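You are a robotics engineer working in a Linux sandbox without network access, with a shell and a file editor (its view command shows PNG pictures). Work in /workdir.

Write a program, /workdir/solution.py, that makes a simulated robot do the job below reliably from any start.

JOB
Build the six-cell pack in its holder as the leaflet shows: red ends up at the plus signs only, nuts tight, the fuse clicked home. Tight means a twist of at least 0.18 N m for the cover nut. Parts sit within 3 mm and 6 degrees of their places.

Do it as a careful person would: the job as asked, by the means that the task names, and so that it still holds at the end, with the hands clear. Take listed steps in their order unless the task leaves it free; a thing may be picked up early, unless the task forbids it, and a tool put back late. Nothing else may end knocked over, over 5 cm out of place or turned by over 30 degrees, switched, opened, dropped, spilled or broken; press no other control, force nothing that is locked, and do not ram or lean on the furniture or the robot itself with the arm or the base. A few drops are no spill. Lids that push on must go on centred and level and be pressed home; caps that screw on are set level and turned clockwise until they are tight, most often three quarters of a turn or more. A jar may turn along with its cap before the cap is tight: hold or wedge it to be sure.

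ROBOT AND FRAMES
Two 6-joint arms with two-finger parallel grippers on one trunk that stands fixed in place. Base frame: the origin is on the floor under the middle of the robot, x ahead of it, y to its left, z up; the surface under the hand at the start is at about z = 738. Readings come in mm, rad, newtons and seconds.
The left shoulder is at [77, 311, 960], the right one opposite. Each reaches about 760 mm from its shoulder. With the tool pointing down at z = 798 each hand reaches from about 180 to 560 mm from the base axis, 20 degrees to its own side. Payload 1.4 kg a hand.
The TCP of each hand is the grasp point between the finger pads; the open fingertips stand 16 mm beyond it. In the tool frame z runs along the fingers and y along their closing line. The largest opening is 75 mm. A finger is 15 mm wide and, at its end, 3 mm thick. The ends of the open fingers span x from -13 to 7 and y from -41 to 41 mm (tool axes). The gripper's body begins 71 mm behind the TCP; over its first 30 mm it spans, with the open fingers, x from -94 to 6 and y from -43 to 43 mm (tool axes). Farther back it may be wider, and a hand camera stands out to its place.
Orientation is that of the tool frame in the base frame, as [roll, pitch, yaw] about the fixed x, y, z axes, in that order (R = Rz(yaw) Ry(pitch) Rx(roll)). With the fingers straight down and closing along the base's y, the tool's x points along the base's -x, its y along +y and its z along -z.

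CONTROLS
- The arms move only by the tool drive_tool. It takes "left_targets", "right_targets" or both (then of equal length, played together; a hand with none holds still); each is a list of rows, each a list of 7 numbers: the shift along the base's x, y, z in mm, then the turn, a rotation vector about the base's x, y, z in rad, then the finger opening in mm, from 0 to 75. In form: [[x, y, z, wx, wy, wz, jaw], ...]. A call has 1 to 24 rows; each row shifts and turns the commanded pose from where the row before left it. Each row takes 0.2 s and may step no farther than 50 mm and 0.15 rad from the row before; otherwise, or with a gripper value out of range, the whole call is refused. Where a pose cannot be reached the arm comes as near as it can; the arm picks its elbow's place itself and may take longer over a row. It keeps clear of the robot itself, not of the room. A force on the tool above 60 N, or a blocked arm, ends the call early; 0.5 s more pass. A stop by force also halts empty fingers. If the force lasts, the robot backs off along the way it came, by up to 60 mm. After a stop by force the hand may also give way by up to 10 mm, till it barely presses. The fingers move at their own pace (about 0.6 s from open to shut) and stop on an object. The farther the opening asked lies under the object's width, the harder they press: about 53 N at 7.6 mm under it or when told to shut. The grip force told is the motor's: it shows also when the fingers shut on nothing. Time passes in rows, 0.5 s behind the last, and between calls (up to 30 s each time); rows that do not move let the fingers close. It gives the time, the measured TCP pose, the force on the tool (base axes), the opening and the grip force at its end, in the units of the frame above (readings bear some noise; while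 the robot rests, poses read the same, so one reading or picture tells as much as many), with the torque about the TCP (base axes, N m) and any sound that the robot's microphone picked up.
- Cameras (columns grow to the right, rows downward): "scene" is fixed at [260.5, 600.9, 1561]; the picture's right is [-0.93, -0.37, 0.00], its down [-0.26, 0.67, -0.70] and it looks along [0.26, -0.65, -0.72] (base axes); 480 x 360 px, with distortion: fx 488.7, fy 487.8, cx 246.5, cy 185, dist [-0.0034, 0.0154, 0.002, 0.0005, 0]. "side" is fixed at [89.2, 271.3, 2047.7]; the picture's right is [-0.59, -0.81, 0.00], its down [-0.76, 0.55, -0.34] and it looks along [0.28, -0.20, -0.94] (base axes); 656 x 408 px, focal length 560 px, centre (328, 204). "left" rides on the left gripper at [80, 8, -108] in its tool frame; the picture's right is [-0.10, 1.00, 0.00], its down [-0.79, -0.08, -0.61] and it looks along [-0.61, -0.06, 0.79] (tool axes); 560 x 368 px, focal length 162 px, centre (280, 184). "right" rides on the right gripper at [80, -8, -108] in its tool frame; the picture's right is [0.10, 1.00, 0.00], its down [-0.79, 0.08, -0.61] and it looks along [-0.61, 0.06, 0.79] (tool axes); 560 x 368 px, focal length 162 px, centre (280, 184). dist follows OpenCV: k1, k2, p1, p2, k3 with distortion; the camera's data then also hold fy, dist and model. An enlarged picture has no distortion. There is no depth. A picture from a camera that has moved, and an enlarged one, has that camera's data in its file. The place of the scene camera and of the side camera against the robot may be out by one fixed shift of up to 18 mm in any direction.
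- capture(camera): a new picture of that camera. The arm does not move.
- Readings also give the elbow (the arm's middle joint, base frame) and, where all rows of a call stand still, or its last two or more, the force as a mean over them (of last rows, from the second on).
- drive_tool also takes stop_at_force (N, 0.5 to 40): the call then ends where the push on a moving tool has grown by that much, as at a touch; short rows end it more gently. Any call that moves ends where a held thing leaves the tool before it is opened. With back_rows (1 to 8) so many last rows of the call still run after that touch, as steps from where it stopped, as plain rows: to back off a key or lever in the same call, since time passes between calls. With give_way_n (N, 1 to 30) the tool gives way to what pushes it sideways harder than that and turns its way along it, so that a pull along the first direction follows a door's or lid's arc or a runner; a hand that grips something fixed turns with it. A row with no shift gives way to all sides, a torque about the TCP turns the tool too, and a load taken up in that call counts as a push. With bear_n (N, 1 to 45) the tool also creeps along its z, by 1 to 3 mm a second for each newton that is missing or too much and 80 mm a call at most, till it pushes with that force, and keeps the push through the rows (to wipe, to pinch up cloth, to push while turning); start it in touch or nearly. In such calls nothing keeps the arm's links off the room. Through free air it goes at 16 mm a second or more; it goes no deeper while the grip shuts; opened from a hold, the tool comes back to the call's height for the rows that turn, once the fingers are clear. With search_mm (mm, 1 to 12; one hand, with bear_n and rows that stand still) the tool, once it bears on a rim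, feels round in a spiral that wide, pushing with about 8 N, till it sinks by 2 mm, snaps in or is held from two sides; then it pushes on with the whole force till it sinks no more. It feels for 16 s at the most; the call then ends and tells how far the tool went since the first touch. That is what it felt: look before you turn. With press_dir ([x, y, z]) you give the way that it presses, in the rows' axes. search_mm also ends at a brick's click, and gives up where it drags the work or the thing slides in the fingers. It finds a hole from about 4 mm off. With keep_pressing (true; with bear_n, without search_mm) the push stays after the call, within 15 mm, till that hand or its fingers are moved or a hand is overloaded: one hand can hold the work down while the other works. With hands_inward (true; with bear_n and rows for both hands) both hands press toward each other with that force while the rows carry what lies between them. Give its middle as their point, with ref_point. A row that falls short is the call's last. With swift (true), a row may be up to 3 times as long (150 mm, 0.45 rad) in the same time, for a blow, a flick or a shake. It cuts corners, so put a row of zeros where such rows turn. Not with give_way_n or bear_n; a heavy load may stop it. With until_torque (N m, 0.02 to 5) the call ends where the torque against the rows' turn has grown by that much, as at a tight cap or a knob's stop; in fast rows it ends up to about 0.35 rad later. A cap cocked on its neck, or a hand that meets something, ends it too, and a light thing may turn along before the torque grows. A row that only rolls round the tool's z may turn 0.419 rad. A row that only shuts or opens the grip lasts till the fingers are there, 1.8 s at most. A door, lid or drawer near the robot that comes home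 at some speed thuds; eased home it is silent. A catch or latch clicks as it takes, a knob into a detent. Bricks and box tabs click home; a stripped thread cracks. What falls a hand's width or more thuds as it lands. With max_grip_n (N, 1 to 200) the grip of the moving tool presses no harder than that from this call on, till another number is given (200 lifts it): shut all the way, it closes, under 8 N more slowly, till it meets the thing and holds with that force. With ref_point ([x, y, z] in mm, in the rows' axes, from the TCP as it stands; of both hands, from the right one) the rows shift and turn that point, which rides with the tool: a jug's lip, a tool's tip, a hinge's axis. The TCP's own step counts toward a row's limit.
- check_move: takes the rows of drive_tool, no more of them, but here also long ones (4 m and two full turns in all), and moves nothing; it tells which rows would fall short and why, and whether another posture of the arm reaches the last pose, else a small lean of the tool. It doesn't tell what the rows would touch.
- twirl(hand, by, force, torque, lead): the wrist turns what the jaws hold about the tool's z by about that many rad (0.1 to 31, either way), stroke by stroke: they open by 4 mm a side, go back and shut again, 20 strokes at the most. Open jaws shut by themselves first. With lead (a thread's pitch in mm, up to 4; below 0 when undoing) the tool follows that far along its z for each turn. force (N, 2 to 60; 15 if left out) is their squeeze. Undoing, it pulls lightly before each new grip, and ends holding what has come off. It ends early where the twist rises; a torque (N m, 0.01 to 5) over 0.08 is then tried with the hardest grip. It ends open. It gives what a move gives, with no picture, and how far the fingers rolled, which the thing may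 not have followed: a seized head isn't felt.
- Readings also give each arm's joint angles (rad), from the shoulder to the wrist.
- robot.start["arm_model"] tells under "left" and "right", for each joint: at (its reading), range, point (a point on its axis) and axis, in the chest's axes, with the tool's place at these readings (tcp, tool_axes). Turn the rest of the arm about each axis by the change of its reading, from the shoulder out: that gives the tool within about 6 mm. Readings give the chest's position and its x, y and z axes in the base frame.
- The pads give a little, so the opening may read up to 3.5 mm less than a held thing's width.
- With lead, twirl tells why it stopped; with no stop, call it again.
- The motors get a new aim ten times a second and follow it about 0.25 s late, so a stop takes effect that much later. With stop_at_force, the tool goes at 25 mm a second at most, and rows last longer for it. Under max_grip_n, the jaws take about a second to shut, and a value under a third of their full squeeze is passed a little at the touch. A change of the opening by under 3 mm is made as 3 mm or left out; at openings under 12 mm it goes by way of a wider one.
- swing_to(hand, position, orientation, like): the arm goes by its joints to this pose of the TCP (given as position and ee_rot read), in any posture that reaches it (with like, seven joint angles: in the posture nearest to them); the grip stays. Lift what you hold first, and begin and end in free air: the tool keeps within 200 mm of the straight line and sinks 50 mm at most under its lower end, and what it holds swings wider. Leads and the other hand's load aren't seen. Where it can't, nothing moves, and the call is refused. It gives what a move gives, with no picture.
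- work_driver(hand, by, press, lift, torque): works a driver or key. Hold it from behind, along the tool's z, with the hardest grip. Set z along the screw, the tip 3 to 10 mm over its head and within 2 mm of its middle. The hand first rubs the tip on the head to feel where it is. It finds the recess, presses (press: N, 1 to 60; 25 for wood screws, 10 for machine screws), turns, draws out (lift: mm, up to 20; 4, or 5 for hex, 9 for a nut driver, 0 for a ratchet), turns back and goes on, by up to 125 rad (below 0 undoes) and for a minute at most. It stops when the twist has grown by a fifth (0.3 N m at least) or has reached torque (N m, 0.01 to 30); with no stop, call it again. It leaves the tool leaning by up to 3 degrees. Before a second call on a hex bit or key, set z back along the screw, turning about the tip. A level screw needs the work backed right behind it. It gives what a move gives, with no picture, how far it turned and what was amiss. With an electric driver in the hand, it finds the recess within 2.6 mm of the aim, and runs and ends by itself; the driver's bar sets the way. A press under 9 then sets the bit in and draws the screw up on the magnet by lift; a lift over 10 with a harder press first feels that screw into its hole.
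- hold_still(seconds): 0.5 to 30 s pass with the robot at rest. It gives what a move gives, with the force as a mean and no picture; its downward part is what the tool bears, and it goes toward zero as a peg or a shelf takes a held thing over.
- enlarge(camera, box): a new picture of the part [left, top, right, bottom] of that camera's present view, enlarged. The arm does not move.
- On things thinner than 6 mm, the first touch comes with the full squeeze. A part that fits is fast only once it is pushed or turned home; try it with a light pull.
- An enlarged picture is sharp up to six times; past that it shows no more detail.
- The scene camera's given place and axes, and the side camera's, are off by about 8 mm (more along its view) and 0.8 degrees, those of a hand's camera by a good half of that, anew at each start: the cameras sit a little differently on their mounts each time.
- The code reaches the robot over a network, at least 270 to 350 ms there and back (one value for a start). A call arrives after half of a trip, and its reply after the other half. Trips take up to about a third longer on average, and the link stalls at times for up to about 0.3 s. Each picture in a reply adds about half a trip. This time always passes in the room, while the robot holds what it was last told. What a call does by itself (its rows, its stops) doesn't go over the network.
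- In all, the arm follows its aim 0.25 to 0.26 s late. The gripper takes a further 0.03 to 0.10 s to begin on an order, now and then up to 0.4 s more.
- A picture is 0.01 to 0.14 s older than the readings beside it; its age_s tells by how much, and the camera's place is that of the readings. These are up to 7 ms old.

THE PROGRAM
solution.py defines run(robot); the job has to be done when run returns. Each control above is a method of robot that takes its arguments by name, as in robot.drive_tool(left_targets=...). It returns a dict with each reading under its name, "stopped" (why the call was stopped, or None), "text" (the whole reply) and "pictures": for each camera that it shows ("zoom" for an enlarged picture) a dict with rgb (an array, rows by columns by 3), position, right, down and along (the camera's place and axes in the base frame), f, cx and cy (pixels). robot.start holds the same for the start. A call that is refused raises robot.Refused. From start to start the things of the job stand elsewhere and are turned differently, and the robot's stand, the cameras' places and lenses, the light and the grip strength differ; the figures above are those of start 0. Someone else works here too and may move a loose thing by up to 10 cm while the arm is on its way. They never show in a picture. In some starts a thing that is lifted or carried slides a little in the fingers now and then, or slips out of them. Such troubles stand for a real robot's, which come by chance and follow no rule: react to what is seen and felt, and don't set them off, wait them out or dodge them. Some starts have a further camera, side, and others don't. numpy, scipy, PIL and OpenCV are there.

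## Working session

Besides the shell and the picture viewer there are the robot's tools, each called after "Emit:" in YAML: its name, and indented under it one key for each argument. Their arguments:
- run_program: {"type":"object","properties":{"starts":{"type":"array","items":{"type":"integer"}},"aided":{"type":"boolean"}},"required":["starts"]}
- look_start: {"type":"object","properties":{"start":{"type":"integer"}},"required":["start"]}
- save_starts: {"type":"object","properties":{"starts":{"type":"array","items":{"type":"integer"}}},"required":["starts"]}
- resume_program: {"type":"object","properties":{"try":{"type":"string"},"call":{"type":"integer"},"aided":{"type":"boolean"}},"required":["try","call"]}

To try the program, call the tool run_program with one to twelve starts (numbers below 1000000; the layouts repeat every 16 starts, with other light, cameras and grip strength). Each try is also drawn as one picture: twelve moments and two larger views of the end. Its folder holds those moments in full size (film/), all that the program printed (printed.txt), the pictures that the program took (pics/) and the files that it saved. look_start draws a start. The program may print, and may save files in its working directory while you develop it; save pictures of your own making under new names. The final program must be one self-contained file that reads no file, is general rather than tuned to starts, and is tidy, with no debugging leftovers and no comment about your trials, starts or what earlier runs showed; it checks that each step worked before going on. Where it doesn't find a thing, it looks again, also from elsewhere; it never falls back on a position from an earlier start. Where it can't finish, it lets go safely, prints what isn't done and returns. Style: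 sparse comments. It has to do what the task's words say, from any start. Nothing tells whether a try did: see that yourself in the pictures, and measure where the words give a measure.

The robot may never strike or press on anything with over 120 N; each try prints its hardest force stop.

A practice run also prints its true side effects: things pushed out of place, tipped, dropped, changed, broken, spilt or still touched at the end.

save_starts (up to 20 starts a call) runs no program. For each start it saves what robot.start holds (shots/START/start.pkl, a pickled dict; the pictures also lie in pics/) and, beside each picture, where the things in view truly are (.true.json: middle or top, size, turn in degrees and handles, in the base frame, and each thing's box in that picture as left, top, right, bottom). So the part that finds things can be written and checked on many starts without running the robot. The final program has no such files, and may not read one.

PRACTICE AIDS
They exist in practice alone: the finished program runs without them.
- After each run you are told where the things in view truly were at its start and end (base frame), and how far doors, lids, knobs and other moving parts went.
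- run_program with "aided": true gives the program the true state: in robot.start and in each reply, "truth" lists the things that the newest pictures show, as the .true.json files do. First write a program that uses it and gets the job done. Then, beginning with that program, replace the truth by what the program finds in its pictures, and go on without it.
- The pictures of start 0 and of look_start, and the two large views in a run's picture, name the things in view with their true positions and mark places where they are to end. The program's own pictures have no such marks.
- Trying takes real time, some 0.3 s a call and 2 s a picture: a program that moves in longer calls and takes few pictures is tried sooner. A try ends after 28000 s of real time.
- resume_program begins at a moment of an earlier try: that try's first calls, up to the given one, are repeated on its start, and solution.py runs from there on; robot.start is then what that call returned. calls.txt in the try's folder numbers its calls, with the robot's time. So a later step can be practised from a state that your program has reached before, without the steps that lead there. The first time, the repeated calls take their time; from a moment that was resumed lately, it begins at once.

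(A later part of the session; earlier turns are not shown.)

```bash
cd /workdir; ls -d *057* */*057* 2>/dev/null | head
```

```text
runs/057_start240
runs/057_start241
runs/057_start242
runs/057_start244
runs/057_start245
runs/057_start247
runs/057_start248
runs/057_start249
```

```bash
cd /workdir && cat src/g_bench.py
```

```text
# ------------------------------------------------------ looking and handling

PARK = {hand: tool((250, 400 * s, 950), rad(10 * s), 0) for hand, s in SIDE.items()}
LOOKOUTS = [{hand: tool((x, y * s, z), rad(yaw * s), rad(tilt)) for hand, s in SIDE.items()}
            for x, y, z, yaw, tilt in ((300, 230, 1060, -10, 20), (400, 380, 1020, -35, 30), (420, 140, 1020, 0, 30))]
CLOSE_LOOKS = (150, 170, 0, 20), (30, 150, 35, 40), (20, 140, 80, 35), (130, 150, -50, 5), (30, 150, -35, 40)
SPARE = 11.0

# swivel: how far askew the fingers come down, to turn the thing as they shut.
# then: the other hand's plan to take it over.
Plan = collections.namedtuple("Plan", "ease arm width grasp goal swivel start then", defaults=(0, None, None))


def around(points, margin):
    return np.vstack([points + margin * d for d in (*np.eye(3), *-np.eye(3))])


class Bench(Scene):
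    """The moves that are the same for every part."""

    def __init__(self, robot):
        super().__init__()
        self.robot, self.arms = robot, [Arm(robot, hand) for hand in SIDE]
        self.tried, self.glimpsed = [], []

    def other(self, arm):
        return self.arms[arm is self.arms[0]]

    def cross(self, arm, T):
        """Up, across and down again."""
        load = np.vstack([HAND, *([apply(arm.hold, arm.held.kind.hull.points)] if arm.held else [])])

        def raised(P):
            lifts = np.linspace(max(0, self.table + 150 - apply(P, load)[:, 2].min()), 0, 8)
            return next((L for h in lifts if leeway(arm.hand, L := shifted(P, EZ * h)) > 0.03), P)

        A, B = raised(arm.goal), raised(T)
        path = glide(arm.goal, A, 25) + [raised(P) for P in sweep(arm.hand, A, B, 36)] + glide(B, T, 25)
        arm.play(path, [NO_LOAD] * len(path))
        if arm.adrift:
            arm.relax(adrift=bool(arm.held))
            arm.move(T)

    def park(self, arm):
        if norm(arm.goal - PARK[arm.hand]) > 40:
            self.cross(arm, PARK[arm.hand])

    def travel(self, arm, T):
        if not self.other(arm).held:
            self.park(self.other(arm))
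        self.cross(arm, T)

    def overlook(self, lookout):
        for arm in sorted(self.arms, key=lambda a: a.goal[1, 3] * SIDE[a.hand]):
            self.cross(arm, lookout[arm.hand])
            arm.grip(75)
        return [arm.panorama() for arm in self.arms]

    def survey(self, views=None, wary=False):
        """Finds all loose things, from further lookouts while any is lacking, and then with less and less to go by.

        What a close look has just shown is taken as it is. wary: any face of a thing is reckoned with from the first.
        """
        seen = [views or self.overlook(LOOKOUTS[0])]
        self.loose = [thing for thing in self.loose if self.proof(seen[0], thing) > 0.6] + self.glimpsed
        self.glimpsed = []
        self.take_stock(seen[0], 0.62, wary)
        for lookout in LOOKOUTS[1:]:
            if any(map(self.lacking, STOCK)):
                seen.insert(0, self.overlook(lookout))
                self.take_stock(seen[0], 0.62, wary)
        for (level, fallen), views in itertools.product(((0.54, False), (0.62, True), (0.5, True)), seen):
            self.take_stock(views, level, fallen)

    def get_bearings(self):
        """Finds the holder, learns the arms' errors on it, and finds the parts."""
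        self.built, self.loose, calibration = [], [], Calibration(self.arms)
        for lookout in LOOKOUTS:
            views = self.overlook(lookout)
            for view in views:
                if pack := next(self.search([view], PACK, 0.6), None):
                    others = self.scenery(view, pack.middle)
                    calibration.add(view, refine([view], PACK.shape, pack.T, spread(10, 3), others))
            if calibration.holder is not None:
                break
        else:
            raise Setback("the holder is nowhere to be seen")
        for arm in self.arms:
            self.calibrate(arm, calibration)
        self.built = [Thing(PACK_HOLDER, calibration.holder), Thing(CELL_CASE, calibration.holder)]
        self.table = calibration.holder[2, 3] - PLATE
        self.survey([view.arm.view(view.picture) for view in views])

    def calibrate(self, arm, calibration):
        arm.grip(30)
        view = arm.look(apply(arm.T, [(0, -25, 25), (0, 25, 25), (10, 0, -25), (-30, 0, -10)]))
        fit = locate(view, fingers(arm.width), [view.tool], spread(5, 0.6, view.tool, view.T), 14)
        if not fit.good:
            raise Setback(f"the {arm.hand} camera does not show the fingers")
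        calibration.add(view, fit, on_hand=True)
        arm.jaw, side, sightings = 75.0, SIDE[arm.hand], 0
        for back, up, yaw, tilt in CLOSE_LOOKS:
            middle = calibration.holder[:3, 3]
            ahead = unit((middle - (60, 300 * side, 0)) * (1, 1, 0))
            poses = (tool(middle - (back + more) * ahead + up * EZ,
                          heading(ahead) + rad(yaw * side) * (1 - more / 300), rad(tilt))
                     for more in range(0, 200, 20))
            if (T := next((P for P in poses if leeway(arm.hand, P) > 0.15), None)) is not None:
                self.travel(arm, T)
                view, fit = arm.look(apply(calibration.holder, corners_of(PACK.shape)), 12), Fit(calibration.holder)
                for slack in 25, 8:
                    cov = spread(8, 3, fit.T, view.tool) + spread(5, 1)
                    fit = locate(view, PACK.shape, [fit.T], cov, slack, self.scenery(view, middle))
                if fit.score > 0.65:
                    calibration.add(view, fit)
                    sightings += 1
        if sightings < 2:
            raise Setback(f"the {arm.hand} camera does not show the holder")

    def ease(self, thing, arm, width, T, graze=0):
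        """A grasp counts for less each time that one like it has been tried."""
        tries = sum(a is arm and norm((P - T) * (60, 60, 60, 1)) < 25 for a, P in self.tried)
        return comfort(arm.hand, T, width + 7, self.rest(thing), self.table, graze) * 0.7**tries

    def endings(self, thing, goals, swivels=(0,), graze=0):
        """Every grasp that can hold the thing at one of the goals. Square ones at its middle count most."""
        plans = []
        for arm, (width, G), swivel in itertools.product(self.arms, grasps(thing), swivels):
            if (wide := breadth(width, swivel)) < 67:
                eases = [self.ease(thing, arm, wide, swivelled(T @ G, swivel), graze) for T in goals]
                merit = np.exp(-4 * abs(swivel) - abs(apply(G, PINCH)[0]) / 120)
                plans.append(Plan(max(eases) * merit, arm, width, G, goals[np.argmax(eases)], swivel))
        return [p for p in plans if p.ease > 0]

    def deliveries(self, thing, goals):
        """The same and, as the board has room for two hands, the grasps that hold it out for the other to take."""
        way, relays = WAYS[thing.kind], []
        endings = [plan for plan in self.endings(thing, goals)
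                   if leeway(plan.arm.hand, shifted(plan.goal @ plan.grasp, EZ * (way.clear - way.stop))) > 0.08]
        for T in (flat((400, 0, self.table + 130), s * np.pi / 2) for s in BOTH if thing.kind is CONTACT_BOARD):
            def margin(plan):
                return (apply(T @ plan.grasp, HAND)[:, 1] * SIDE[plan.arm.hand]).min()

            takers = [(margin(plan), plan) for plan in sorted(endings, key=FIRST, reverse=True)]
            for first in self.endings(thing, [T]):
                need = 15 - margin(first)
                if then := next((plan for room, plan in takers if plan.arm is not first.arm and room > need), None):
                    relays.append(first._replace(ease=0.6 * min(first.ease, then.ease), then=then))
        return endings + relays

    def join(self, thing, endings, graze=0):
        """The best of these grasps for the thing where it lies, or None."""
        best = None
        for plan in sorted(endings, key=FIRST, reverse=True):
            if best and plan.ease + 0.2 * (plan.ease + 1.5) < best.ease:
                break
            for T in thing.alike:
                here = self.ease(thing, plan.arm, plan.width, T @ plan.grasp, graze)
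                ease = min(here, plan.ease) + 0.2 * (here + plan.ease)
                if here > 0 and (best is None or ease > best.ease):
                    best = plan._replace(ease=ease, start=T)
        return best

    def free_places(self, kind, face):
        yaws = range(0, 360, 30 * len(Thing(kind, face).alike))
        for x, y, yaw in itertools.product(range(290, 500, 50), range(-300, 301, 60), yaws):
            T = flat((x, y, self.table), rad(yaw)) @ face
            if all(kind.hull.gap(T, t.kind.hull, t.T, 31) > 30 for t in self.rest()):
                yield T

    def stopover(self, thing, goals, graze):
        """A plan that sets the thing down where it can be taken up again for one of the goals, or None."""
        kind, best = thing.kind, None
        square = len(thing.alike) > 1 or kind is PLUG_FUSE and abs(thing.T[2, 1]) < 0.5
        takings = self.endings(thing, thing.alike, (0,) if square else rad((0, -12, 12, -24, 24)), graze)
        if len(kind.turns) == 2 and not thing.upright:
            takings += [p._replace(grasp=kind.turns[1] @ p.grasp, goal=p.goal @ kind.turns[1]) for p in takings]
        lying = max(kind.faces, key=lambda face: face[2, :3] @ thing.T[2, :3])
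        for face in (kind.faces[0], lying)[lying is kind.faces[0]:]:
            trial = Thing(kind, face)
            endings = self.deliveries(trial, goals)
            onward = [self.join(Thing(kind, T), endings) for T in self.free_places(kind, face)]
            for second in sorted(filter(None, onward), key=FIRST, reverse=True)[:120]:
                if best and second.ease < best.ease + 0.02:
                    break
                trial.T = second.start
                first = self.join(trial, takings)
                if first and (best is None or first.ease > best.ease):
                    best = first._replace(ease=min(first.ease, second.ease))
            if best and best.ease > 0.7:
                break
        best = best or self.righting(thing, takings, lying)
        return best and best._replace(start=best.goal, goal=best.start)

    def righting(self, thing, takings, lying):
        """The grasp and the handy place with which an overturned thing comes part of the way up, or at least nearer."""
        for face in [*itertools.takewhile(lambda face: face is not lying, thing.kind.faces), lying]:
            plans = [self.join(Thing(thing.kind, T), takings) for T in self.free_places(thing.kind, face)
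                     if norm(T[:2, 3] - (390, 0)) < 135]
            if any(plans):
                return max(filter(None, plans), key=FIRST)._replace(ease=0.01)
        return None

    def sight(self, arm, thing, slack):
        """Looks closely at a loose thing."""
        kind, view = thing.kind, arm.look(around(thing.corners, slack))
        cov = on_table(thing.T, slack, 2.5, 4 if kind is PLUG_FUSE else 0.5,
                       0.1 if len(thing.alike) > 1 else 0.5 * slack, thing.fallen)
        others, ray = self.scenery(view, thing.middle, thing), unit(thing.middle - view.T[:3, 3])
        yaws, depths = (0,) if len(thing.alike) > 1 else rad((0, -4, 4)), (0,) if kind.small else (0, -6, 6)
        fit, T = locate(view, kind.shape, [thing.T], cov, slack, others), thing.T
        for _ in range(1 if kind.small else 2):
            guesses = [shifted(turned(T, EZ * yaw, thing.middle), ray * depth) for yaw in yaws for depth in depths]
            fit = max(fit, locate(view, kind.shape, guesses, cov, 4, others, 4), key=lambda f: f.score)
            T = fit.T
        thing.T = fit.T
        if fit.score < 0.7 or not fit.good:
            self.loose.remove(thing)
            level = max(0.6, fit.good * (self.proof([view], Thing(kind, fit.T)) + 0.15))
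            rivals = (rival for fallen in (False, True) for rival in self.search([view], kind, level, fallen))
            self.glimpsed = list(itertools.islice(rivals, 1))
            if self.glimpsed or not fit.good:
                raise Setback(f"the {kind.name} is not as it was seen")
            self.loose.append(thing)
        if self.tell_apart([view], thing):
            raise Setback(f"the {kind.name} is the other way round")

    def sight_held(self, arm, slack=9):
        """Brings the held thing's pose in the fingers up to date."""
        thing = arm.held
        arm.check_grip()
        view = arm.look(around(apply(arm.T @ arm.hold, corners_of(thing.kind.shape)), slack))
        pinch, T = view.tool @ pose(PINCH), view.tool @ arm.hold
        others = self.scenery(view, pinch[:3, 3], thing)
        guesses = [turned(T, axis * rad(a), pinch[:3, 3])
                   for axis in (pinch[:3, 1], EZ)[:2 - thing.kind.round] for a in range(-24, 25, 8)]
        fit = locate(view, thing.kind.shape, [T], spread(2, 2, T, pinch), 4, others, 2)
        slid = locate(view, thing.kind.shape, guesses, spread((slack, 4, slack), (3, 5, 3), T, pinch), slack, others, 4)
        if slid.score > fit.score + 0.08 and slid.count > fit.count:
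            fit = slid
        ray = unit(apply(fit.T, thing.kind.hull.middle) - view.T[:3, 3])
        for _ in range(0 if thing.kind.small else 2):
            fits = [locate(view, thing.kind.shape, [shifted(fit.T, ray * depth)], spread(3, 2), 4, others, 2)
                    for depth in (-5, 0, 5)]
            fit = max(fit, *fits, key=lambda f: f.score)
        if not fit.good:
            raise Setback(f"the {thing.kind.name} is not in the fingers as it was taken")
        arm.hold = inv(view.tool) @ fit.T

    def pick(self, thing, plan):
        arm, wide = plan.arm, breadth(plan.width, plan.swivel)
        G = inv(plan.start) @ swivelled(plan.start @ plan.grasp, plan.swivel)
        room, _ = clearance(plan.start @ G, wide + 7, self.rest(thing), self.table)
        thing.T, arm.jaw = plan.start, min(75.0, wide + np.clip(room + 4, 5, 20))
        across = (thing.T @ G)[:3, 1]
        depth = thing.corners[:, 2].max() - apply(thing.T @ G, TIP_CORNERS)[:, 2].min()
        over = (EZ - across * across[2]) * (depth + 12)
        self.travel(arm, shifted(thing.T @ G, over + 30 * EZ))
        self.tried.append((arm, thing.T @ G))
        self.sight(arm, thing, 16)
        arm.move(shifted(thing.T @ G, over), 10)
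        arm.trim()
        self.sight(arm, thing, 4)
        arm.move(thing.T @ G, 8)
        arm.trim(1.2)
        if thing.kind is PLUG_FUSE:
            arm.shift(-3 * EZ)
        arm.held, arm.hold = thing, inv(swivelled(arm.T, -plan.swivel)) @ thing.T
        arm.grip(0)
        if not 0.55 * plan.width < arm.width < wide + 2:
            arm.let_go(SPARE)
            raise Setback(f"the fingers missed the {thing.kind.name}")
        if self.other(arm).held:
            self.other(arm).let_go(SPARE)
            self.park(self.other(arm))
        arm.shift(40 * EZ, 10)
        self.sight_held(arm)

    def set_down(self, arm, T):
        self.travel(arm, shifted(T @ inv(arm.hold), 50 * EZ))
        with contextlib.suppress(Setback):
            self.sight_held(arm)
        P = T @ inv(arm.hold)
        arm.move(shifted(P, EZ * max(8, self.table + 12 - apply(P, WRIST.points)[:, 2].min())), 8)
        arm.trim()
        arm.shift(-10 * EZ, 4)
        arm.check_grip()
        arm.held.T, arm.held.fallen = T, False
        arm.let_go(SPARE)

    def choose(self, things, goals, detours):
        """A thing, a plan for it, and whether that leads straight to a goal. Grasps in tight spots come last."""
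        for graze in 0, 3, 7:
            ways = [(plan.ease, t, plan) for t in things if (plan := self.join(t, self.deliveries(t, goals), graze))]
            ease, thing, plan = max(ways, key=FIRST, default=(0, things[0], None))
            detour = detours and ease < 1 and self.stopover(thing, goals, graze)
            if detour and detour.ease > 1.5 * ease:
                return thing, detour, False
            if plan:
                return thing, plan, True
        raise Setback(f"no hand can take the {thing.kind.name} as it lies")

    def fetch(self, kind, goals):
        """Picks up a part so that it can go to one of the goals, after setting it down elsewhere if need be."""
        for detours in True, True, True, False:
            things = [t for t in self.loose if t.kind is kind]
            if not things:
                raise Setback(f"no {kind.name} is to be seen")
            thing, plan, direct = self.choose(things, goals, detours)
            self.pick(thing, plan)
            if direct:
                break
            self.set_down(plan.arm, plan.goal)
        if plan.then:
            self.travel(plan.arm, plan.goal @ inv(plan.arm.hold))
            self.pick(thing, plan.then._replace(start=plan.arm.T @ plan.arm.hold))
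        return plan.then or plan

    def withdraw(self):
        """Puts down what the hands hold and parks them."""
        for arm in sorted(self.arms, key=lambda a: a.jaw, reverse=True):
            with contextlib.suppress(Stopped):
                if arm.held:
                    arm.shift(EZ, rows=5)
            if arm.held and arm.width > 5:
                thing, grasp = arm.held, inv(arm.hold)
                places = ((self.ease(thing, arm, arm.width, T @ grasp) / 3**rank, T)
                          for rank, face in enumerate(thing.kind.faces) for T in self.free_places(thing.kind, face))
                self.set_down(arm, max(places, key=FIRST)[1])
            elif arm.jaw == 0:
                arm.let_go(SPARE)
            self.park(arm)
```

```bash
cd /workdir && cat src/h_job.py; cat exp/e30.py
```

```text
# ------------------------------------------------------------------ the job

BOARD_SEAT, COVER_SEAT = 74.4, 30.7
LID = COVER_SEAT + COVER_H
FUSE_SEAT = LID + SOCKET_H

LEAFLET = [(kind, (i * PITCH, j * PITCH / 2, CELL_SEAT))
           for kind, i, j in ((PLUS, 0, 1), (PLUS, -1, -1), (PLUS, 1, -1),
                              (MINUS, -1, 1), (MINUS, 1, 1), (MINUS, 0, -1))]
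LEAFLET += [(CONTACT_BOARD, (0, 0, BOARD_SEAT)), (PACK_COVER, (0, 0, COVER_SEAT)),
            (COVER_NUT, (POST, 0, LID)), (COVER_NUT, (-POST, 0, LID)), (PLUG_FUSE, (0, 0, FUSE_SEAT))]

# Heights of a part's origin over the plate: where it is clear of all, where it enters, where it may be let go
# if it sticks, where it is let go. play: how far off it may be as it enters. ends: how far from its middle it
# enters. push: the most that it is urged with (N).
Way = collections.namedtuple("Way", "clear mouth enough stop play ends push")
WAYS = {PLUS: Way(90, DECK, 23, 18, 2.5, 0, 1.2), MINUS: Way(90, DECK, 23, 18, 2.5, 0, 1.2),
        CONTACT_BOARD: Way(112, POST_TOP, BOARD_SEAT + 3, BOARD_SEAT, 1, POST, 1.2),
        PACK_COVER: Way(114, POST_TOP - 52, COVER_SEAT + 3, COVER_SEAT, 1, POST, 1.2),
        COVER_NUT: Way(110, POST_TOP, 93, 90, 1.5, 0, 1.2),
        PLUG_FUSE: Way(124, FUSE_SEAT + 11.5, FUSE_SEAT + 12.3, FUSE_SEAT + 7.7, 1, 10, 3.6)}
OVER_BOARD = Way(114, BOARD_SEAT + 8.5, BOARD_SEAT + 1, BOARD_SEAT - 8, 2.5, POST, 1.2)

# To press with shut fingers, and with a grip: their opening, the point of the tool that comes to the part's top,
# the yaws that will do, and the greatest force.
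Push = collections.namedtuple("Push", "jaw point yaws most")
PUSHES = Push(0.0, np.array([5.5, 0, 16]), rad(np.arange(-60, 61, 15)), 26), Push(29 + SPARE, PINCH - 5 * EZ, [0], 44)


class Gauge:
    """Measures where the held part is against the pack, with the worker's camera and perhaps the other hand's."""

    def __init__(self, scene, seat, arm, *watchers):
        self.scene, self.seat, self.arm, self.drift = scene, seat, arm, np.eye(4)
        self.skews = {eye: (np.eye(4), ARM_DOUBT) for eye in (*watchers, arm)}
        self.read(8, afresh=True)

    def views(self, eye, afresh):
        part, (holder, case) = self.arm.held, self.scene.built[:2]
        if afresh or not part.kind.small:
            yield eye.look(np.vstack([part.corners, holder.corners, case.corners]), 4)
        if part.kind.small:
            yield eye.look(around(np.vstack([part.corners, Thing(part.kind, case.T @ self.seat).corners]), 8))

    def read(self, slack=3, afresh=False):
        """Sets pose, the part's pose in the case's frame."""
        arm, part, case = self.arm, self.arm.held, self.scene.built[1]
        arm.check_grip()
        part.T = self.drift @ arm.T @ arm.hold
        estimates = [(inv(case.T) @ part.T, spread(slack, slack))]
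        for eye, (skew, cov) in self.skews.items():
            hand = [] if eye is arm else [(fingers(arm.width), skew @ part.T @ inv(arm.hold), 1.5)]
            cov = cov + (spread(1.5, 0.2) if eye is arm else spread(0.3, 0.05))
            for i, view in enumerate(self.views(eye, afresh)):
                guess = view.tool @ arm.hold if eye is arm else skew @ part.T
                skew, cov = self.skews[eye] = self.scene.anchor(view, skew, cov, afresh and not i, hand)
            others = self.scene.scenery(view, part.middle, part, skew=skew) + hand
            for reach in 3 if eye is arm else slack, 12:
                doubt = spread(reach, (reach, reach, 0.1 if part.kind.round else reach))
                fit = locate(view, part.kind.shape, [guess], doubt, reach, others, 1 if reach < 4 else 3)
                if fit.good:
                    unsure = fit.cov(spread(10, 5)) + carried(cov, fit.T, skew @ case.T)
                    estimates.append((inv(skew @ case.T) @ fit.T, unsure + spread(0.15, 0.1) + along(view, fit.T)))
                    arm.hold = inv(view.tool) @ fit.T if eye is arm else arm.hold
                    break
        if len(estimates) == 1:
            raise Setback(f"the {part.kind.name} is not to be seen in the fingers")
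        self.pose = blend(estimates)
        part.T = case.T @ self.pose
        self.drift = part.T @ inv(arm.T @ arm.hold)


def along(view, T):
    """Covariance for how poorly one picture tells a distance."""
    ray = np.r_[apply(inv(T), view.T[:3, 3]), 0, 0, 0]
    return 0.005**2 * np.outer(ray, ray)


class Job(Bench):
    @property
    def case(self):
        return self.built[1]

    def skew(self, arm, doubted=None):
        """How far this arm's reckoning is off at the pack."""
        view = arm.look(np.vstack([t.corners for t in self.built]), 4)
        return self.anchor(view, np.eye(4), ARM_DOUBT, True, doubted=doubted)[0]

    def rise(self, arm, thing, seat, level=0.8):
        """Measures a part that sits in the pack, and gives its height over its seat."""
        skew, kind = self.skew(arm, thing), thing.kind
        home = flat((*thing.T[:2, 3], seat + self.case.T[2, 3]), heading(thing.T[:3, 0]))
        most = WAYS[kind].enough - seat
        guesses = [skew @ home @ resting(h, 0, cocked) for h in np.arange(0, most + 2, 4)
                   for cocked in ((0, -10, 10) if kind is PLUG_FUSE else (0,))]
        view = arm.look(np.vstack([around(Thing(kind, T).corners, 3) for T in guesses]))
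        lean, others = 3 if kind in (PLUS, MINUS, PLUG_FUSE) else 1, self.scenery(view, thing.middle, thing, skew=skew)
        fit = locate(view, kind.shape, guesses, spread((0.5, 0.5, 4), (lean, lean, 0.5)), 5, others, 6)
        off = (inv(skew @ home) @ fit.T)[:3, 3]
        sure = fit.good and fit.score + agreement(view, kind.shape, fit.T, others) > level
        if not sure or norm(off[:2]) > 3 or not -2.5 < off[2] < most + 3:
            raise Setback(f"the {kind.name} is not in its place")
        thing.T = inv(skew) @ fit.T if kind in (PLUS, MINUS, CONTACT_BOARD) else shifted(home, off[2] * EZ)
        return off[2]

    def feed(self, gauge, way, aside):
        """Lowers the held part into its place in small steps, by sight. False if it sticks."""
        arm, part, stalls, last = gauge.arm, gauge.arm.held, 0, np.inf
        for _ in range(24):
            height = gauge.pose[2, 3] + way.ends * abs(gauge.pose[2, 0])
            over, off = height - way.mouth, norm((gauge.pose - gauge.seat)[:2, 3] - aside)
            drop = np.clip(0.6 * over + 0.5, 0.5, 20) * (off < 6)
            if over < -2.5 or over < 2.5 * way.play and off < way.play - 1:
                drop = min(height - way.stop, 16)
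            if over < 1 and height > last - 0.4:
                stalls, drop = stalls + 1, 0.5
            elif over < -2.5:
                stalls = min(stalls, 1)
            last, held_up = height, arm.T[2, 3] - arm.goal[2, 3] > (22 if over < -2.5 else 14)
            if height < way.stop + 2 or stalls > (3 if height < way.enough else 5) or held_up:
                break
            if stalls > 3:
                arm.wiggle(1.5 * stalls - 3.5)
            else:
                xy = gauge.pose[:2, 3] if part.kind.round and over < -6 else gauge.seat[:2, 3] + aside
                want = self.case.T @ pose((*xy, gauge.pose[2, 3] - drop), gauge.seat[:3, :3])
                if part.kind.round:
                    want = pose(want[:3, 3], rot(between(part.T[:3, 2], EZ)) @ part.T[:3, :3])
                urge = wrench(-EZ * way.push * stalls / 3, part.T[:3, 3] - arm.T[:3, 3])
                arm.move(want @ inv(part.T) @ arm.goal, 4, urge)
            gauge.read()
        return height < way.enough and off < 2.5 * way.play + 1

    def plug(self, arm, point, travel, most):
        """Pushes the gripped fuse, at a point in the tool's frame, on into its socket."""
        arm.shift(EZ * (arm.T[2, 3] - travel - arm.goal[2, 3]), 4)
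        arm.bear(apply(arm.goal, point), travel, most)

    def engage(self, gauge):
        """Pushes the held fuse in until it snaps, or is deep enough to stand by itself. False if it stays out."""
        for most in 20, 26, 35:
            self.plug(gauge.arm, gauge.arm.hold[:3, 3], gauge.pose[2, 3] - FUSE_SEAT, most)
            if gauge.arm.snapped:
                return True
            gauge.read()
            *aside, gap = (gauge.pose - gauge.seat)[:3, 3]
            if norm(aside) > 3.5 or not 6.5 < gap < 10.3:
                break
        return norm(aside) < 3.5 and gap < 7.5

    def watchers(self, arm, x):
        """Brings the other hand's camera up, if there is a place for it."""
        other = self.other(arm)
        P = vantage(other, arm, arm.goal, apply(self.case.T, (x, 0, 92)),
                    np.vstack([self.built[0].corners, apply(arm.goal @ arm.hold, arm.held.kind.hull.points[::20])]))
        if P is None:
            return []
        other.jaw = 75.0
        self.cross(other, P)
        return [other]

    def insert(self, kind, x, y):
        """Fetches a part, feeds it into its place and lets go. Gives the arm, which is left over the part."""
        way, watchers = WAYS[kind], []
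        stages = (OVER_BOARD, way) if kind is PACK_COVER else (way,)
        lowest = FUSE_SEAT if kind is PLUG_FUSE else way.stop
        plan = self.fetch(kind, [self.case.T @ pose((x, y, lowest)) @ S for S in kind.turns])
        arm, part, seat = plan.arm, plan.arm.held, inv(self.case.T) @ plan.goal
        self.travel(arm, shifted(plan.goal, EZ * (way.clear - lowest)) @ inv(arm.hold))
        for again, aside in enumerate(np.array([(0, 0), (0, 0), (0.7, 0.7), (-0.7, -0.7), (0.7, -0.7), (-0.7, 0.7)])):
            if not watchers and (again or way.play < 2):
                watchers = self.watchers(arm, x)
            arm.settle()
            self.sight_held(arm)
            gauge = Gauge(self, seat, arm, *watchers)
            if kind is PLUG_FUSE:
                aside = aside + (inv(self.case.T) @ self.part(PACK_COVER).T)[:2, 3]
            if all(self.feed(gauge, s, aside) for s in stages) and (kind is not PLUG_FUSE or self.engage(gauge)):
                break
            arm.shift(EZ * (arm.T[2, 3] - arm.goal[2, 3] + 8 + max(0, way.mouth - gauge.pose[2, 3])), 4, load=NO_LOAD)
        else:
            raise Setback(f"the {kind.name} does not go in")
        arm.shift(0 * EZ, load=NO_LOAD)
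        arm.let_go(SPARE - 2)
        part.T = self.case.T @ seat
        self.loose.remove(part)
        self.built.append(part)
        return arm

    def part(self, kind):
        return next(t for t in reversed(self.built) if t.kind is kind)

    def hover(self, part):
        """Brings a hand over a part in the pack. Gives the arm and the pose at which it would touch or grip its top."""
        def touching(yaw, tilt):
            return tool((*part.middle[:2], part.corners[:, 2].max()), yaw, tilt) @ pose(-push.point)

        def merit(arm, yaw, tilt):
            return min(0.8, self.ease(part, arm, push.jaw, touching(square + yaw, tilt))) - tilt - 0.2 * abs(yaw)

        push, square = PUSHES[part.kind is PLUG_FUSE], wrap(heading(self.case.T[:3, 1]), np.pi)
        arm, yaw, tilt = max(itertools.product(self.arms, push.yaws, TILTS[TILTS > 0.1]), key=lambda way: merit(*way))
        arm.jaw = max(arm.jaw, push.jaw + SPARE)
        self.travel(arm, shifted(touching(yaw, tilt), (51 - push.point[2]) * EZ))
        return arm, functools.partial(touching, square + yaw, tilt)

    def press(self, part, seat):
        """Presses a part down; the fuse is gripped, so that it stays straight until it snaps in. Gives the arm."""
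        arm, touching = self.hover(part)
        travel, push = self.rise(arm, part, seat), PUSHES[part.kind is PLUG_FUSE]
        arm.jaw, over = push.jaw, (24 - push.point[2]) * EZ
        arm.move(shifted(self.skew(arm) @ touching(), over), 5)
        arm.trim(1.2)
        arm.shift(-over, 3)
        if push.jaw:
            arm.trim(1.2)
            arm.grip(0)
            self.plug(arm, push.point, travel, push.most)
            arm.grip(push.jaw)
        else:
            arm.bear(apply(arm.goal, push.point), travel, push.most)
        arm.shift(over + 27 * EZ, 8)
        arm.grip(50)
        return arm

    def stroke(self, nut):
        """The arm, and the poses of the longest clockwise stroke that it can make round a nut."""
        axis, best = apply(self.case.T, (*apply(inv(self.case.T), nut.middle)[:2], LID + 3.5)), (0, None, None)
        for arm, tilt in itertools.product(self.arms, rad((20, 25, 30, 35, 40, 45))):
            P = tool(axis, 0, tilt) @ pose(-PINCH)
            P = shifted(P, EZ * (axis[2] - apply(P, TIP_CORNERS)[:, 2].min()))
            ring = [turned(P, EZ * yaw, axis) for yaw in rad(np.arange(150, -151, -6))]
            for easy, poses in itertools.groupby(ring, lambda T: self.ease(nut, arm, 18, T) > 0.3):
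                poses = list(poses)
                cut = max(0, len(poses) - 24)
                if easy and (worth := min(len(poses), 26) - 20 * tilt + 20) > best[0]:
                    best = worth, arm, poses[cut // 2:][:24]
        if best[1] is None:
            raise Setback("no hand can turn the nut")
        return best[1:]

    def turn(self, arm, path, push, torque):
        """One stroke and back. Gives whether the nut resisted, or None if the fingers lost it and are now above it."""
        resisted = None
        if norm((arm.goal - arm.T)[:2, 3]) < 8:
            arm.trim(2.5, 2)
            arm.grip(0)
        if 14 < arm.width < 20:
            try:
                arm.play(path[1:], [wrench(-push * EZ)] * len(path), until_torque=torque)
                resisted = False
            except Stopped as stop:
                resisted = "torque" in str(stop)
        back = path[min(range(len(path)), key=lambda i: norm(rotvec(inv(path[i]) @ arm.T)))::-1]
        if not 14 < arm.width < 20:
            resisted, back = None, [shifted(T, 25 * EZ) for T in back]
            arm.move(back[0], 10, NO_LOAD)
        arm.grip(18 + SPARE)
        arm.play(back, [NO_LOAD] * len(back))
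        return resisted

    def tighten(self, nut):
        """Runs a nut down, stroke by stroke, until it sits on the lid and resists."""
        arm, stroke = self.stroke(nut)
        stroke, lead = [inv(self.case.T) @ T for T in stroke], 0.8 * (len(stroke) - 1) / 60
        arm.jaw = 18 + SPARE
        self.travel(arm, shifted(self.case.T @ stroke[0], 25 * EZ))
        firm, idle = 0, 0
        for _ in range(20):
            gap = self.rise(arm, nut, LID)
            if firm > 1 and gap < min(0.9 + 0.4 * firm, 2.5):
                return arm.shift(45 * EZ, 10)
            path = list(self.skew(arm) @ shifted(self.case.T, EZ * max(0, gap - 1) / 2) @ stroke)
            arm.move(path[0], 5)
            idle += gap < 1
            for _ in range(int(np.clip(gap / lead, 1, 5))):
                resisted = self.turn(arm, path, 1.5 * (gap > 4.5), 0.3 if idle < 7 else 0.21)
                firm = firm + 1 if resisted else 0
                if firm > 1 or resisted is None:
                    break
        raise Setback("the nut does not come tight")

    def finish(self, arm, part, seat):
        """Sees a part home."""
        if part.kind is COVER_NUT:
            return self.tighten(part)
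        for last in False, False, True:
            gap, snapped = self.rise(arm, part, seat), any(a.snapped for a in self.arms)
            if gap < 1.5 + snapped and (snapped or last or part.kind is not PLUG_FUSE):
                return
            if not last:
                arm = self.press(part, seat)
        raise Setback(f"the {part.kind.name} does not go home")

    def recover(self, n, kind, place, wary):
        """Empties the hands and looks at everything anew. The part in hand may have dropped into its place."""
        self.withdraw()
        self.built[n:] = [Thing(kind, self.case.T @ pose(place))]
        try:
            self.rise(self.hover(self.built[n])[0], self.built[n], place[2], level=1.3)
        except Setback:
            self.built.pop()
        self.survey(wary=wary)
        if sum(t.kind is kind for t in self.rest()) > STOCK[kind]:
            del self.built[n:]

    def step(self, n, kind, place):
        self.tried = []
        for arm in self.arms:
            arm.snapped = False
        for attempt in range(8):
            try:
                if attempt:
                    self.recover(n, kind, place, wary=attempt % 2 == 0)
                arm = self.insert(kind, *place[:2]) if len(self.built) <= n else self.hover(self.built[n])[0]
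                return self.finish(arm, self.built[n], place[2])
            except Exception as trouble:
                print(f"{kind.name}: {trouble}")
        raise Setback(f"the {kind.name} could not be fitted")


def run(robot):
    job, done = Job(robot), 0
    try:
        try:
            job.get_bearings()
        except Exception:
            job.get_bearings()
        for kind, place in LEAFLET:
            job.step(done + 2, kind, place)
            done += 1
    except Exception as trouble:
        print(f"Stopping: {trouble}.")
    for _ in range(2):
            job.withdraw()
    print("Not done: " + ", ".join(kind.name for kind, _ in LEAFLET[done:]) if LEAFLET[done:] else "The pack is built.")
MOST=700
def run(robot):
    j=Job(robot); j.get_bearings(); j.step(2,*LEAFLET[7])
    rng=np.random.default_rng(int(abs(robot.start['left_contact_force'][0])*1000+abs(robot.start['right_torque'][1])*1e4+j.table*100))
    kind=PLUG_FUSE; fuse=next(t for t in j.loose if t.kind is kind)
    for k in ([4,5],[4,5],[4,5],[5,4])[rng.integers(4)]:
        takings=j.endings(fuse,[fuse.T]); takings+=[p._replace(grasp=kind.turns[1]@p.grasp,goal=p.goal@kind.turns[1]) for p in takings]
        plans=[p for T in j.free_places(kind,kind.faces[k]) if (p:=j.join(Thing(kind,T),takings))]
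        if plans:
            p=plans[rng.integers(len(plans))]; p=p._replace(start=p.goal,goal=p.start)
            try: j.pick(fuse,p); j.set_down(p.arm,p.goal); print('SET on face',k,show(p.goal))
            except Setback as e: print('setup',e)
            break
    j.withdraw(); j.loose=[t for t in j.loose if t.kind is not kind]; j.glimpsed=[]; j.survey()
    j.step(3,*LEAFLET[10]); j.withdraw(); print('done')
```

```bash
cd /workdir && cat dev/lg.py; python dev/lg.py 057.244 | cut -c1-200 | head -80; python dev/lg.py 057.241 | cut -c1-200 | head -60
```

```text
"""lg.py RUN.START [from to] [-v] : compact log. no range = overview"""
import sys,glob,re
a=[x for x in sys.argv[1:] if x[0]!='-']; v='-v' in sys.argv
for d in sorted(glob.glob(f'/workdir/runs/{a[0].replace(".","_start")}'+('' if '.' in a[0] else '_*'))):
    L=open(d+'/log.txt').read().split('\n'); n=0; print('==',d[14:])
    if len(a)==1:
        out=''
        for l in L:
            if m:=re.match(r'(?:#|  @)(\d+)',l): n=int(m[1])
            if m:=re.match(r'STEP (\d+) call (\d+)',l): out+=f' |{m[1]}@{m[2]}'
            elif l.startswith('STOPOVER'): out+=' via'+'-'*('None' in l)
            elif m:=re.match(r'PICK .* (l|r)\w+ ease (\S+) .* t(\S+) to .* t(\S+)',l): out+=f' {m[1]}{float(m[2]):.1f}'
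            elif l.startswith('>>'): out+=f'\n   {n} '+l[:150]+'\n'
            elif 'NOTE' in l and 'torque' not in l and 'held thing left' not in l: out+=f'\n   '+l.strip()[:130]+'\n'
            elif l.startswith(('calls','Traceback')) or 'Error' in l: out+=' '+l
        print(out.replace('\n\n','\n')); continue
    for l in L:
        if m:=re.match(r'(?:#|  @)(\d+)',l): n=int(m[1])
        if not int(a[1])<=n<=int(a[2]): continue
        m=re.search(r' s(\d\.\d+) n(\d+)',l)
        if not v and m and ('anchor' in l or 'read<' in l) and (float(m[1])>0.5 or 'anchor' in l and m[2]=='0'): continue
        if not v: l=re.sub(r' hold .*| M\[.*?\]|<\w+| \d+\.\ds$','',l) if 'tighten' not in l else l
        print(re.sub(r' +',' ',l).replace('[ ','[').replace('. ',' ').replace('.]',']').replace(' ]',']')[:190])
== 057_start244
 |0@42 l2.0
   46 >> cover: the cover is not as it was seen
 l2.0
   68 >> cover: the cover is not as it was seen
 l1.4 r0.8
   161 >> SET on face 4 [ 440.  -300.   757.3] [-0. 90.  0.]
 |1@207 r1.3
   NOTE 246 heard: snap
   255 >> done
 calls 255 real 541.41 cpu 50.6
== 057_start241
 |0@42 r1.2 |1@117 r1.6
   125 >> fuse: the fuse is not as it was seen
 r1.6
   NOTE 235 heard: snap
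   243 >> done
 calls 243 real 535.97 cpu 51.47
```

```bash
cd /workdir && python dev/lg.py 057.244 42 72 -v | cut -c1-190 | head -120
```

```text
== 057_start244
 @42 calibrate<get_bearings shape29 s0.83 n1107 [499.3 99.1 752.1] [-0 0.5 -82.7] moved[0.7 1.8 0.1] 0.2s
 @42 calibrate<get_bearings shape29 s0.82 n1091 [499.3 99 752.1] [-0 0.4 -82.7] moved[-0 -0 0] 0.2s
SURVEY 6.0s table 742.8 
 holder [498.8 98.1 751.4] [0 0 -82.5] 
 case [498.8 98.1 751.4] [0 0 -82.5] 
 cell block [470.2 309.4 739.4] [-0.2 -0.1 8] 
 red-down cell [452.3 306.6 745.2] [-0.2 -0.1 8] 
 red-down cell [523.6 316.6 745] [-0.2 -0.1 8] 
 red-down cell [559.3 321.1 744.9] [-0.2 -0.1 8] 
 contact board [342.8 -14.1 743.2] [-0.7 -0.3 75] 
 red-up cell [339.5 317.6 749.7] [90.1 -0 -86.2] 
 red-up cell [503.3 379.6 740.1] [0.1 -0.4 -0] 
 red-up cell [342.4 235.6 741.9] [0.1 -0.5 -0] 
 cover [620.4 157.5 744.5] [0.2 -0 38.6] 
 fuse block [404.4 211.7 741] [-0.1 -0.2 98] 
 fuse [319.7 101.7 745.1] [88 3.7 52.7] 
 nut [479 -36.7 742.5] [0 0 0] 
 nut [523.2 -125.7 742.5] [0 -0 0]
STEP 0 call 42 t=53/79 cpu 14
PICK cover left ease 1.98 w32.7 sw0 x0 from [616.4 162.4 814.4] y-51 t40 to [492.3 97.2 852] y8 t40
#44 r cross<park n29 [250 -400 950] y-10 t-0 miss[1.3 0.6 -1] F[1 0 0] M[0.02 -0.05 -0.01] w74.8/0 
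#45 l cross<travel n24 [616.4 162.4 868.7] y-51 t40 miss[0.8 2.4 4] F[2 0 1] M[-0.02 0.04 0] w53.0/0 
 @46 sight<pick COVER s0.16 n91 [627.8 149.1 745.7] [0.2 0 38.7] moved[7.4 -8.4 1.1] 0.1s
 @46 sight<pick COVER s0.16 n95 [621.7 158.9 750.5] [-0.1 0 43.6] moved[1.3 1.3 5.9] 0.1s
 @46 sight<pick COVER s0.20 n116 [627.1 150.9 747.7] [-0.4 0 43.7] moved[5.5 -7.9 -2.7] 0.1s
>> cover: the cover is not as it was seen
#47 l cross<park n24 [250 400 950] y10 t-0 miss[1.4 0 -0.3] F[2 0 1] M[-0.04 0 -0.01] w53.0/0 
#48 l cross<travel n21 [500 98.1 900.3] y0 t15 miss[-0.8 0.7 2.2] F[0 0 1] M[-0.01 0.04 -0.03] w53.0/0 
 @49 find<anchor HOLDER s0.91 n356 [499.8 97.5 751.1] [-0.5 0 -82.5] moved[0.9 -0.6 -0.3] 0.1s
 @49 find<anchor CASE s0.77 n260 [499 97.5 752.2] [-0.4 0.2 -82.4] moved[0.2 -0.6 0.7] 0.1s
 @49 find<anchor HOLDER s0.91 n362 [499.8 97.5 751] [-0.7 0.1 -82.5] moved[-0 0 -0.1] 0.0s
 @49 find<anchor CASE s0.80 n265 [499.3 97.4 751.1] [-0.6 0.1 -82.5] moved[-0.5 -0.1 0.1] 0.0s
 @50 rise<recover COVER s0.11 n56 [499.8 97.6 784.2] [-2 -0.3 -82.6] moved[0.2 0.2 2.4] 0.2s
#51 l cross<overlook n15 [300 230 1060] y-10 t20 miss[0.8 -0.1 0.7] F[1 -1 1] M[0.01 -0.03 0.03] w53.0/0 
#52 l overlook<survey grip 75 F[1 0 1] M[0.02 0.02 -0.01] w75.0/0
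#53 r cross<overlook n12 [300 -230 1060] y10 t20 miss[0.3 -0.2 -0.9] F[0 0 0] M[-0.03 0.02 0] w74.8/0 
SURVEY 1.0s table 742.8 
 holder [498.8 98.1 751.4] [0 0 -82.5] 
 case [498.4 98 751.4] [0 0 -82.5] 
 cell block [470.9 310.3 738.6] [-0.2 -0.2 7.7] 
 red-down cell [452.5 306.1 745.3] [-0.2 -0 8] 
 red-down cell [524.2 316.5 744.7] [-0.2 -0.1 8] 
 red-down cell [559.8 321.2 744.6] [-0.2 -0.1 8] 
 contact board [343 -14.5 743] [-0.7 -0.1 75.1] 
 red-up cell [337.5 316.1 748.5] [90.2 -0 -86.1] 
 red-up cell [503.1 379.9 739.6] [0.1 -0.4 0] 
 red-up cell [342.3 235.7 741.8] [0.2 -0.5 0] 
 fuse block [404.6 211.7 740.5] [-0.1 -0.2 97.9] 
 fuse [319.7 101.6 745.2] [88 3.7 53] 
 nut [479.2 -36.8 742.3] [0 0 0] 
 nut [521.2 -127.6 742.2] [0 -0 0] 
 cover [664.5 85.2 740.1] [-1.1 0.1 43.7]
PICK cover left ease 1.96 w32.7 sw0 x0 from [658.3 91.9 807.9] y-46 t56 to [490.6 97 850.1] y8 t55
#66 r cross<park n12 [250 -400 950] y-10 t-0 miss[0.5 0.2 0.7] F[2 0 0] M[-0.02 0.01 -0.02] w74.8/0 
#67 l cross<travel n23 [658.3 91.9 862] y-46 t56 miss[0.3 -1.4 4.6] F[6 -1 0] M[0.04 0.09 0] w53.0/0 
 @68 sight<pick COVER s0.41 n242 [674.2 72.8 742.7] [-1 0.4 42.6] moved[9.7 -12.4 2.6] 0.1s
 @68 sight<pick COVER s0.42 n232 [667.8 79.1 742.7] [-2.2 0.1 43.3] moved[3.2 -6.2 2.6] 0.1s
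 @68 sight<pick COVER s0.68 n389 [670.9 75.1 742.2] [-1.5 0.1 43.2] moved[3.2 -4 -0.5] 0.1s
>> cover: the cover is not as it was seen
#70 l cross<park n29 [250 400 950] y10 t-0 miss[0.7 0.1 0.6] F[0 0 0] M[-0.01 0.03 -0.02] w53.0/0 
#71 l cross<travel n21 [499.5 98 900.3] y0 t15 miss[-1.2 0.9 -0.5] F[2 -1 1] M[0 0.05 -0.03] w53.0/0 
 @72 find<anchor HOLDER s0.91 n355 [499.9 97.2 751.1] [-0.5 0 -82.5] moved[1 -0.9 -0.3] 0.1s
 @72 find<anchor CASE s0.83 n276 [499.1 97.3 752.2] [-0.4 0.2 -82.4] moved[0.7 -0.7 0.8] 0.1s
 @72 find<anchor HOLDER s0.91 n361 [499.9 97.2 751] [-0.7 0 -82.5] moved[-0 0 -0.1] 0.0s
 @72 find<anchor CASE s0.78 n260 [499.3 97.1 751.1] [-0.6 0.1 -82.5] moved[-0 -0 0.1] 0.0s
```

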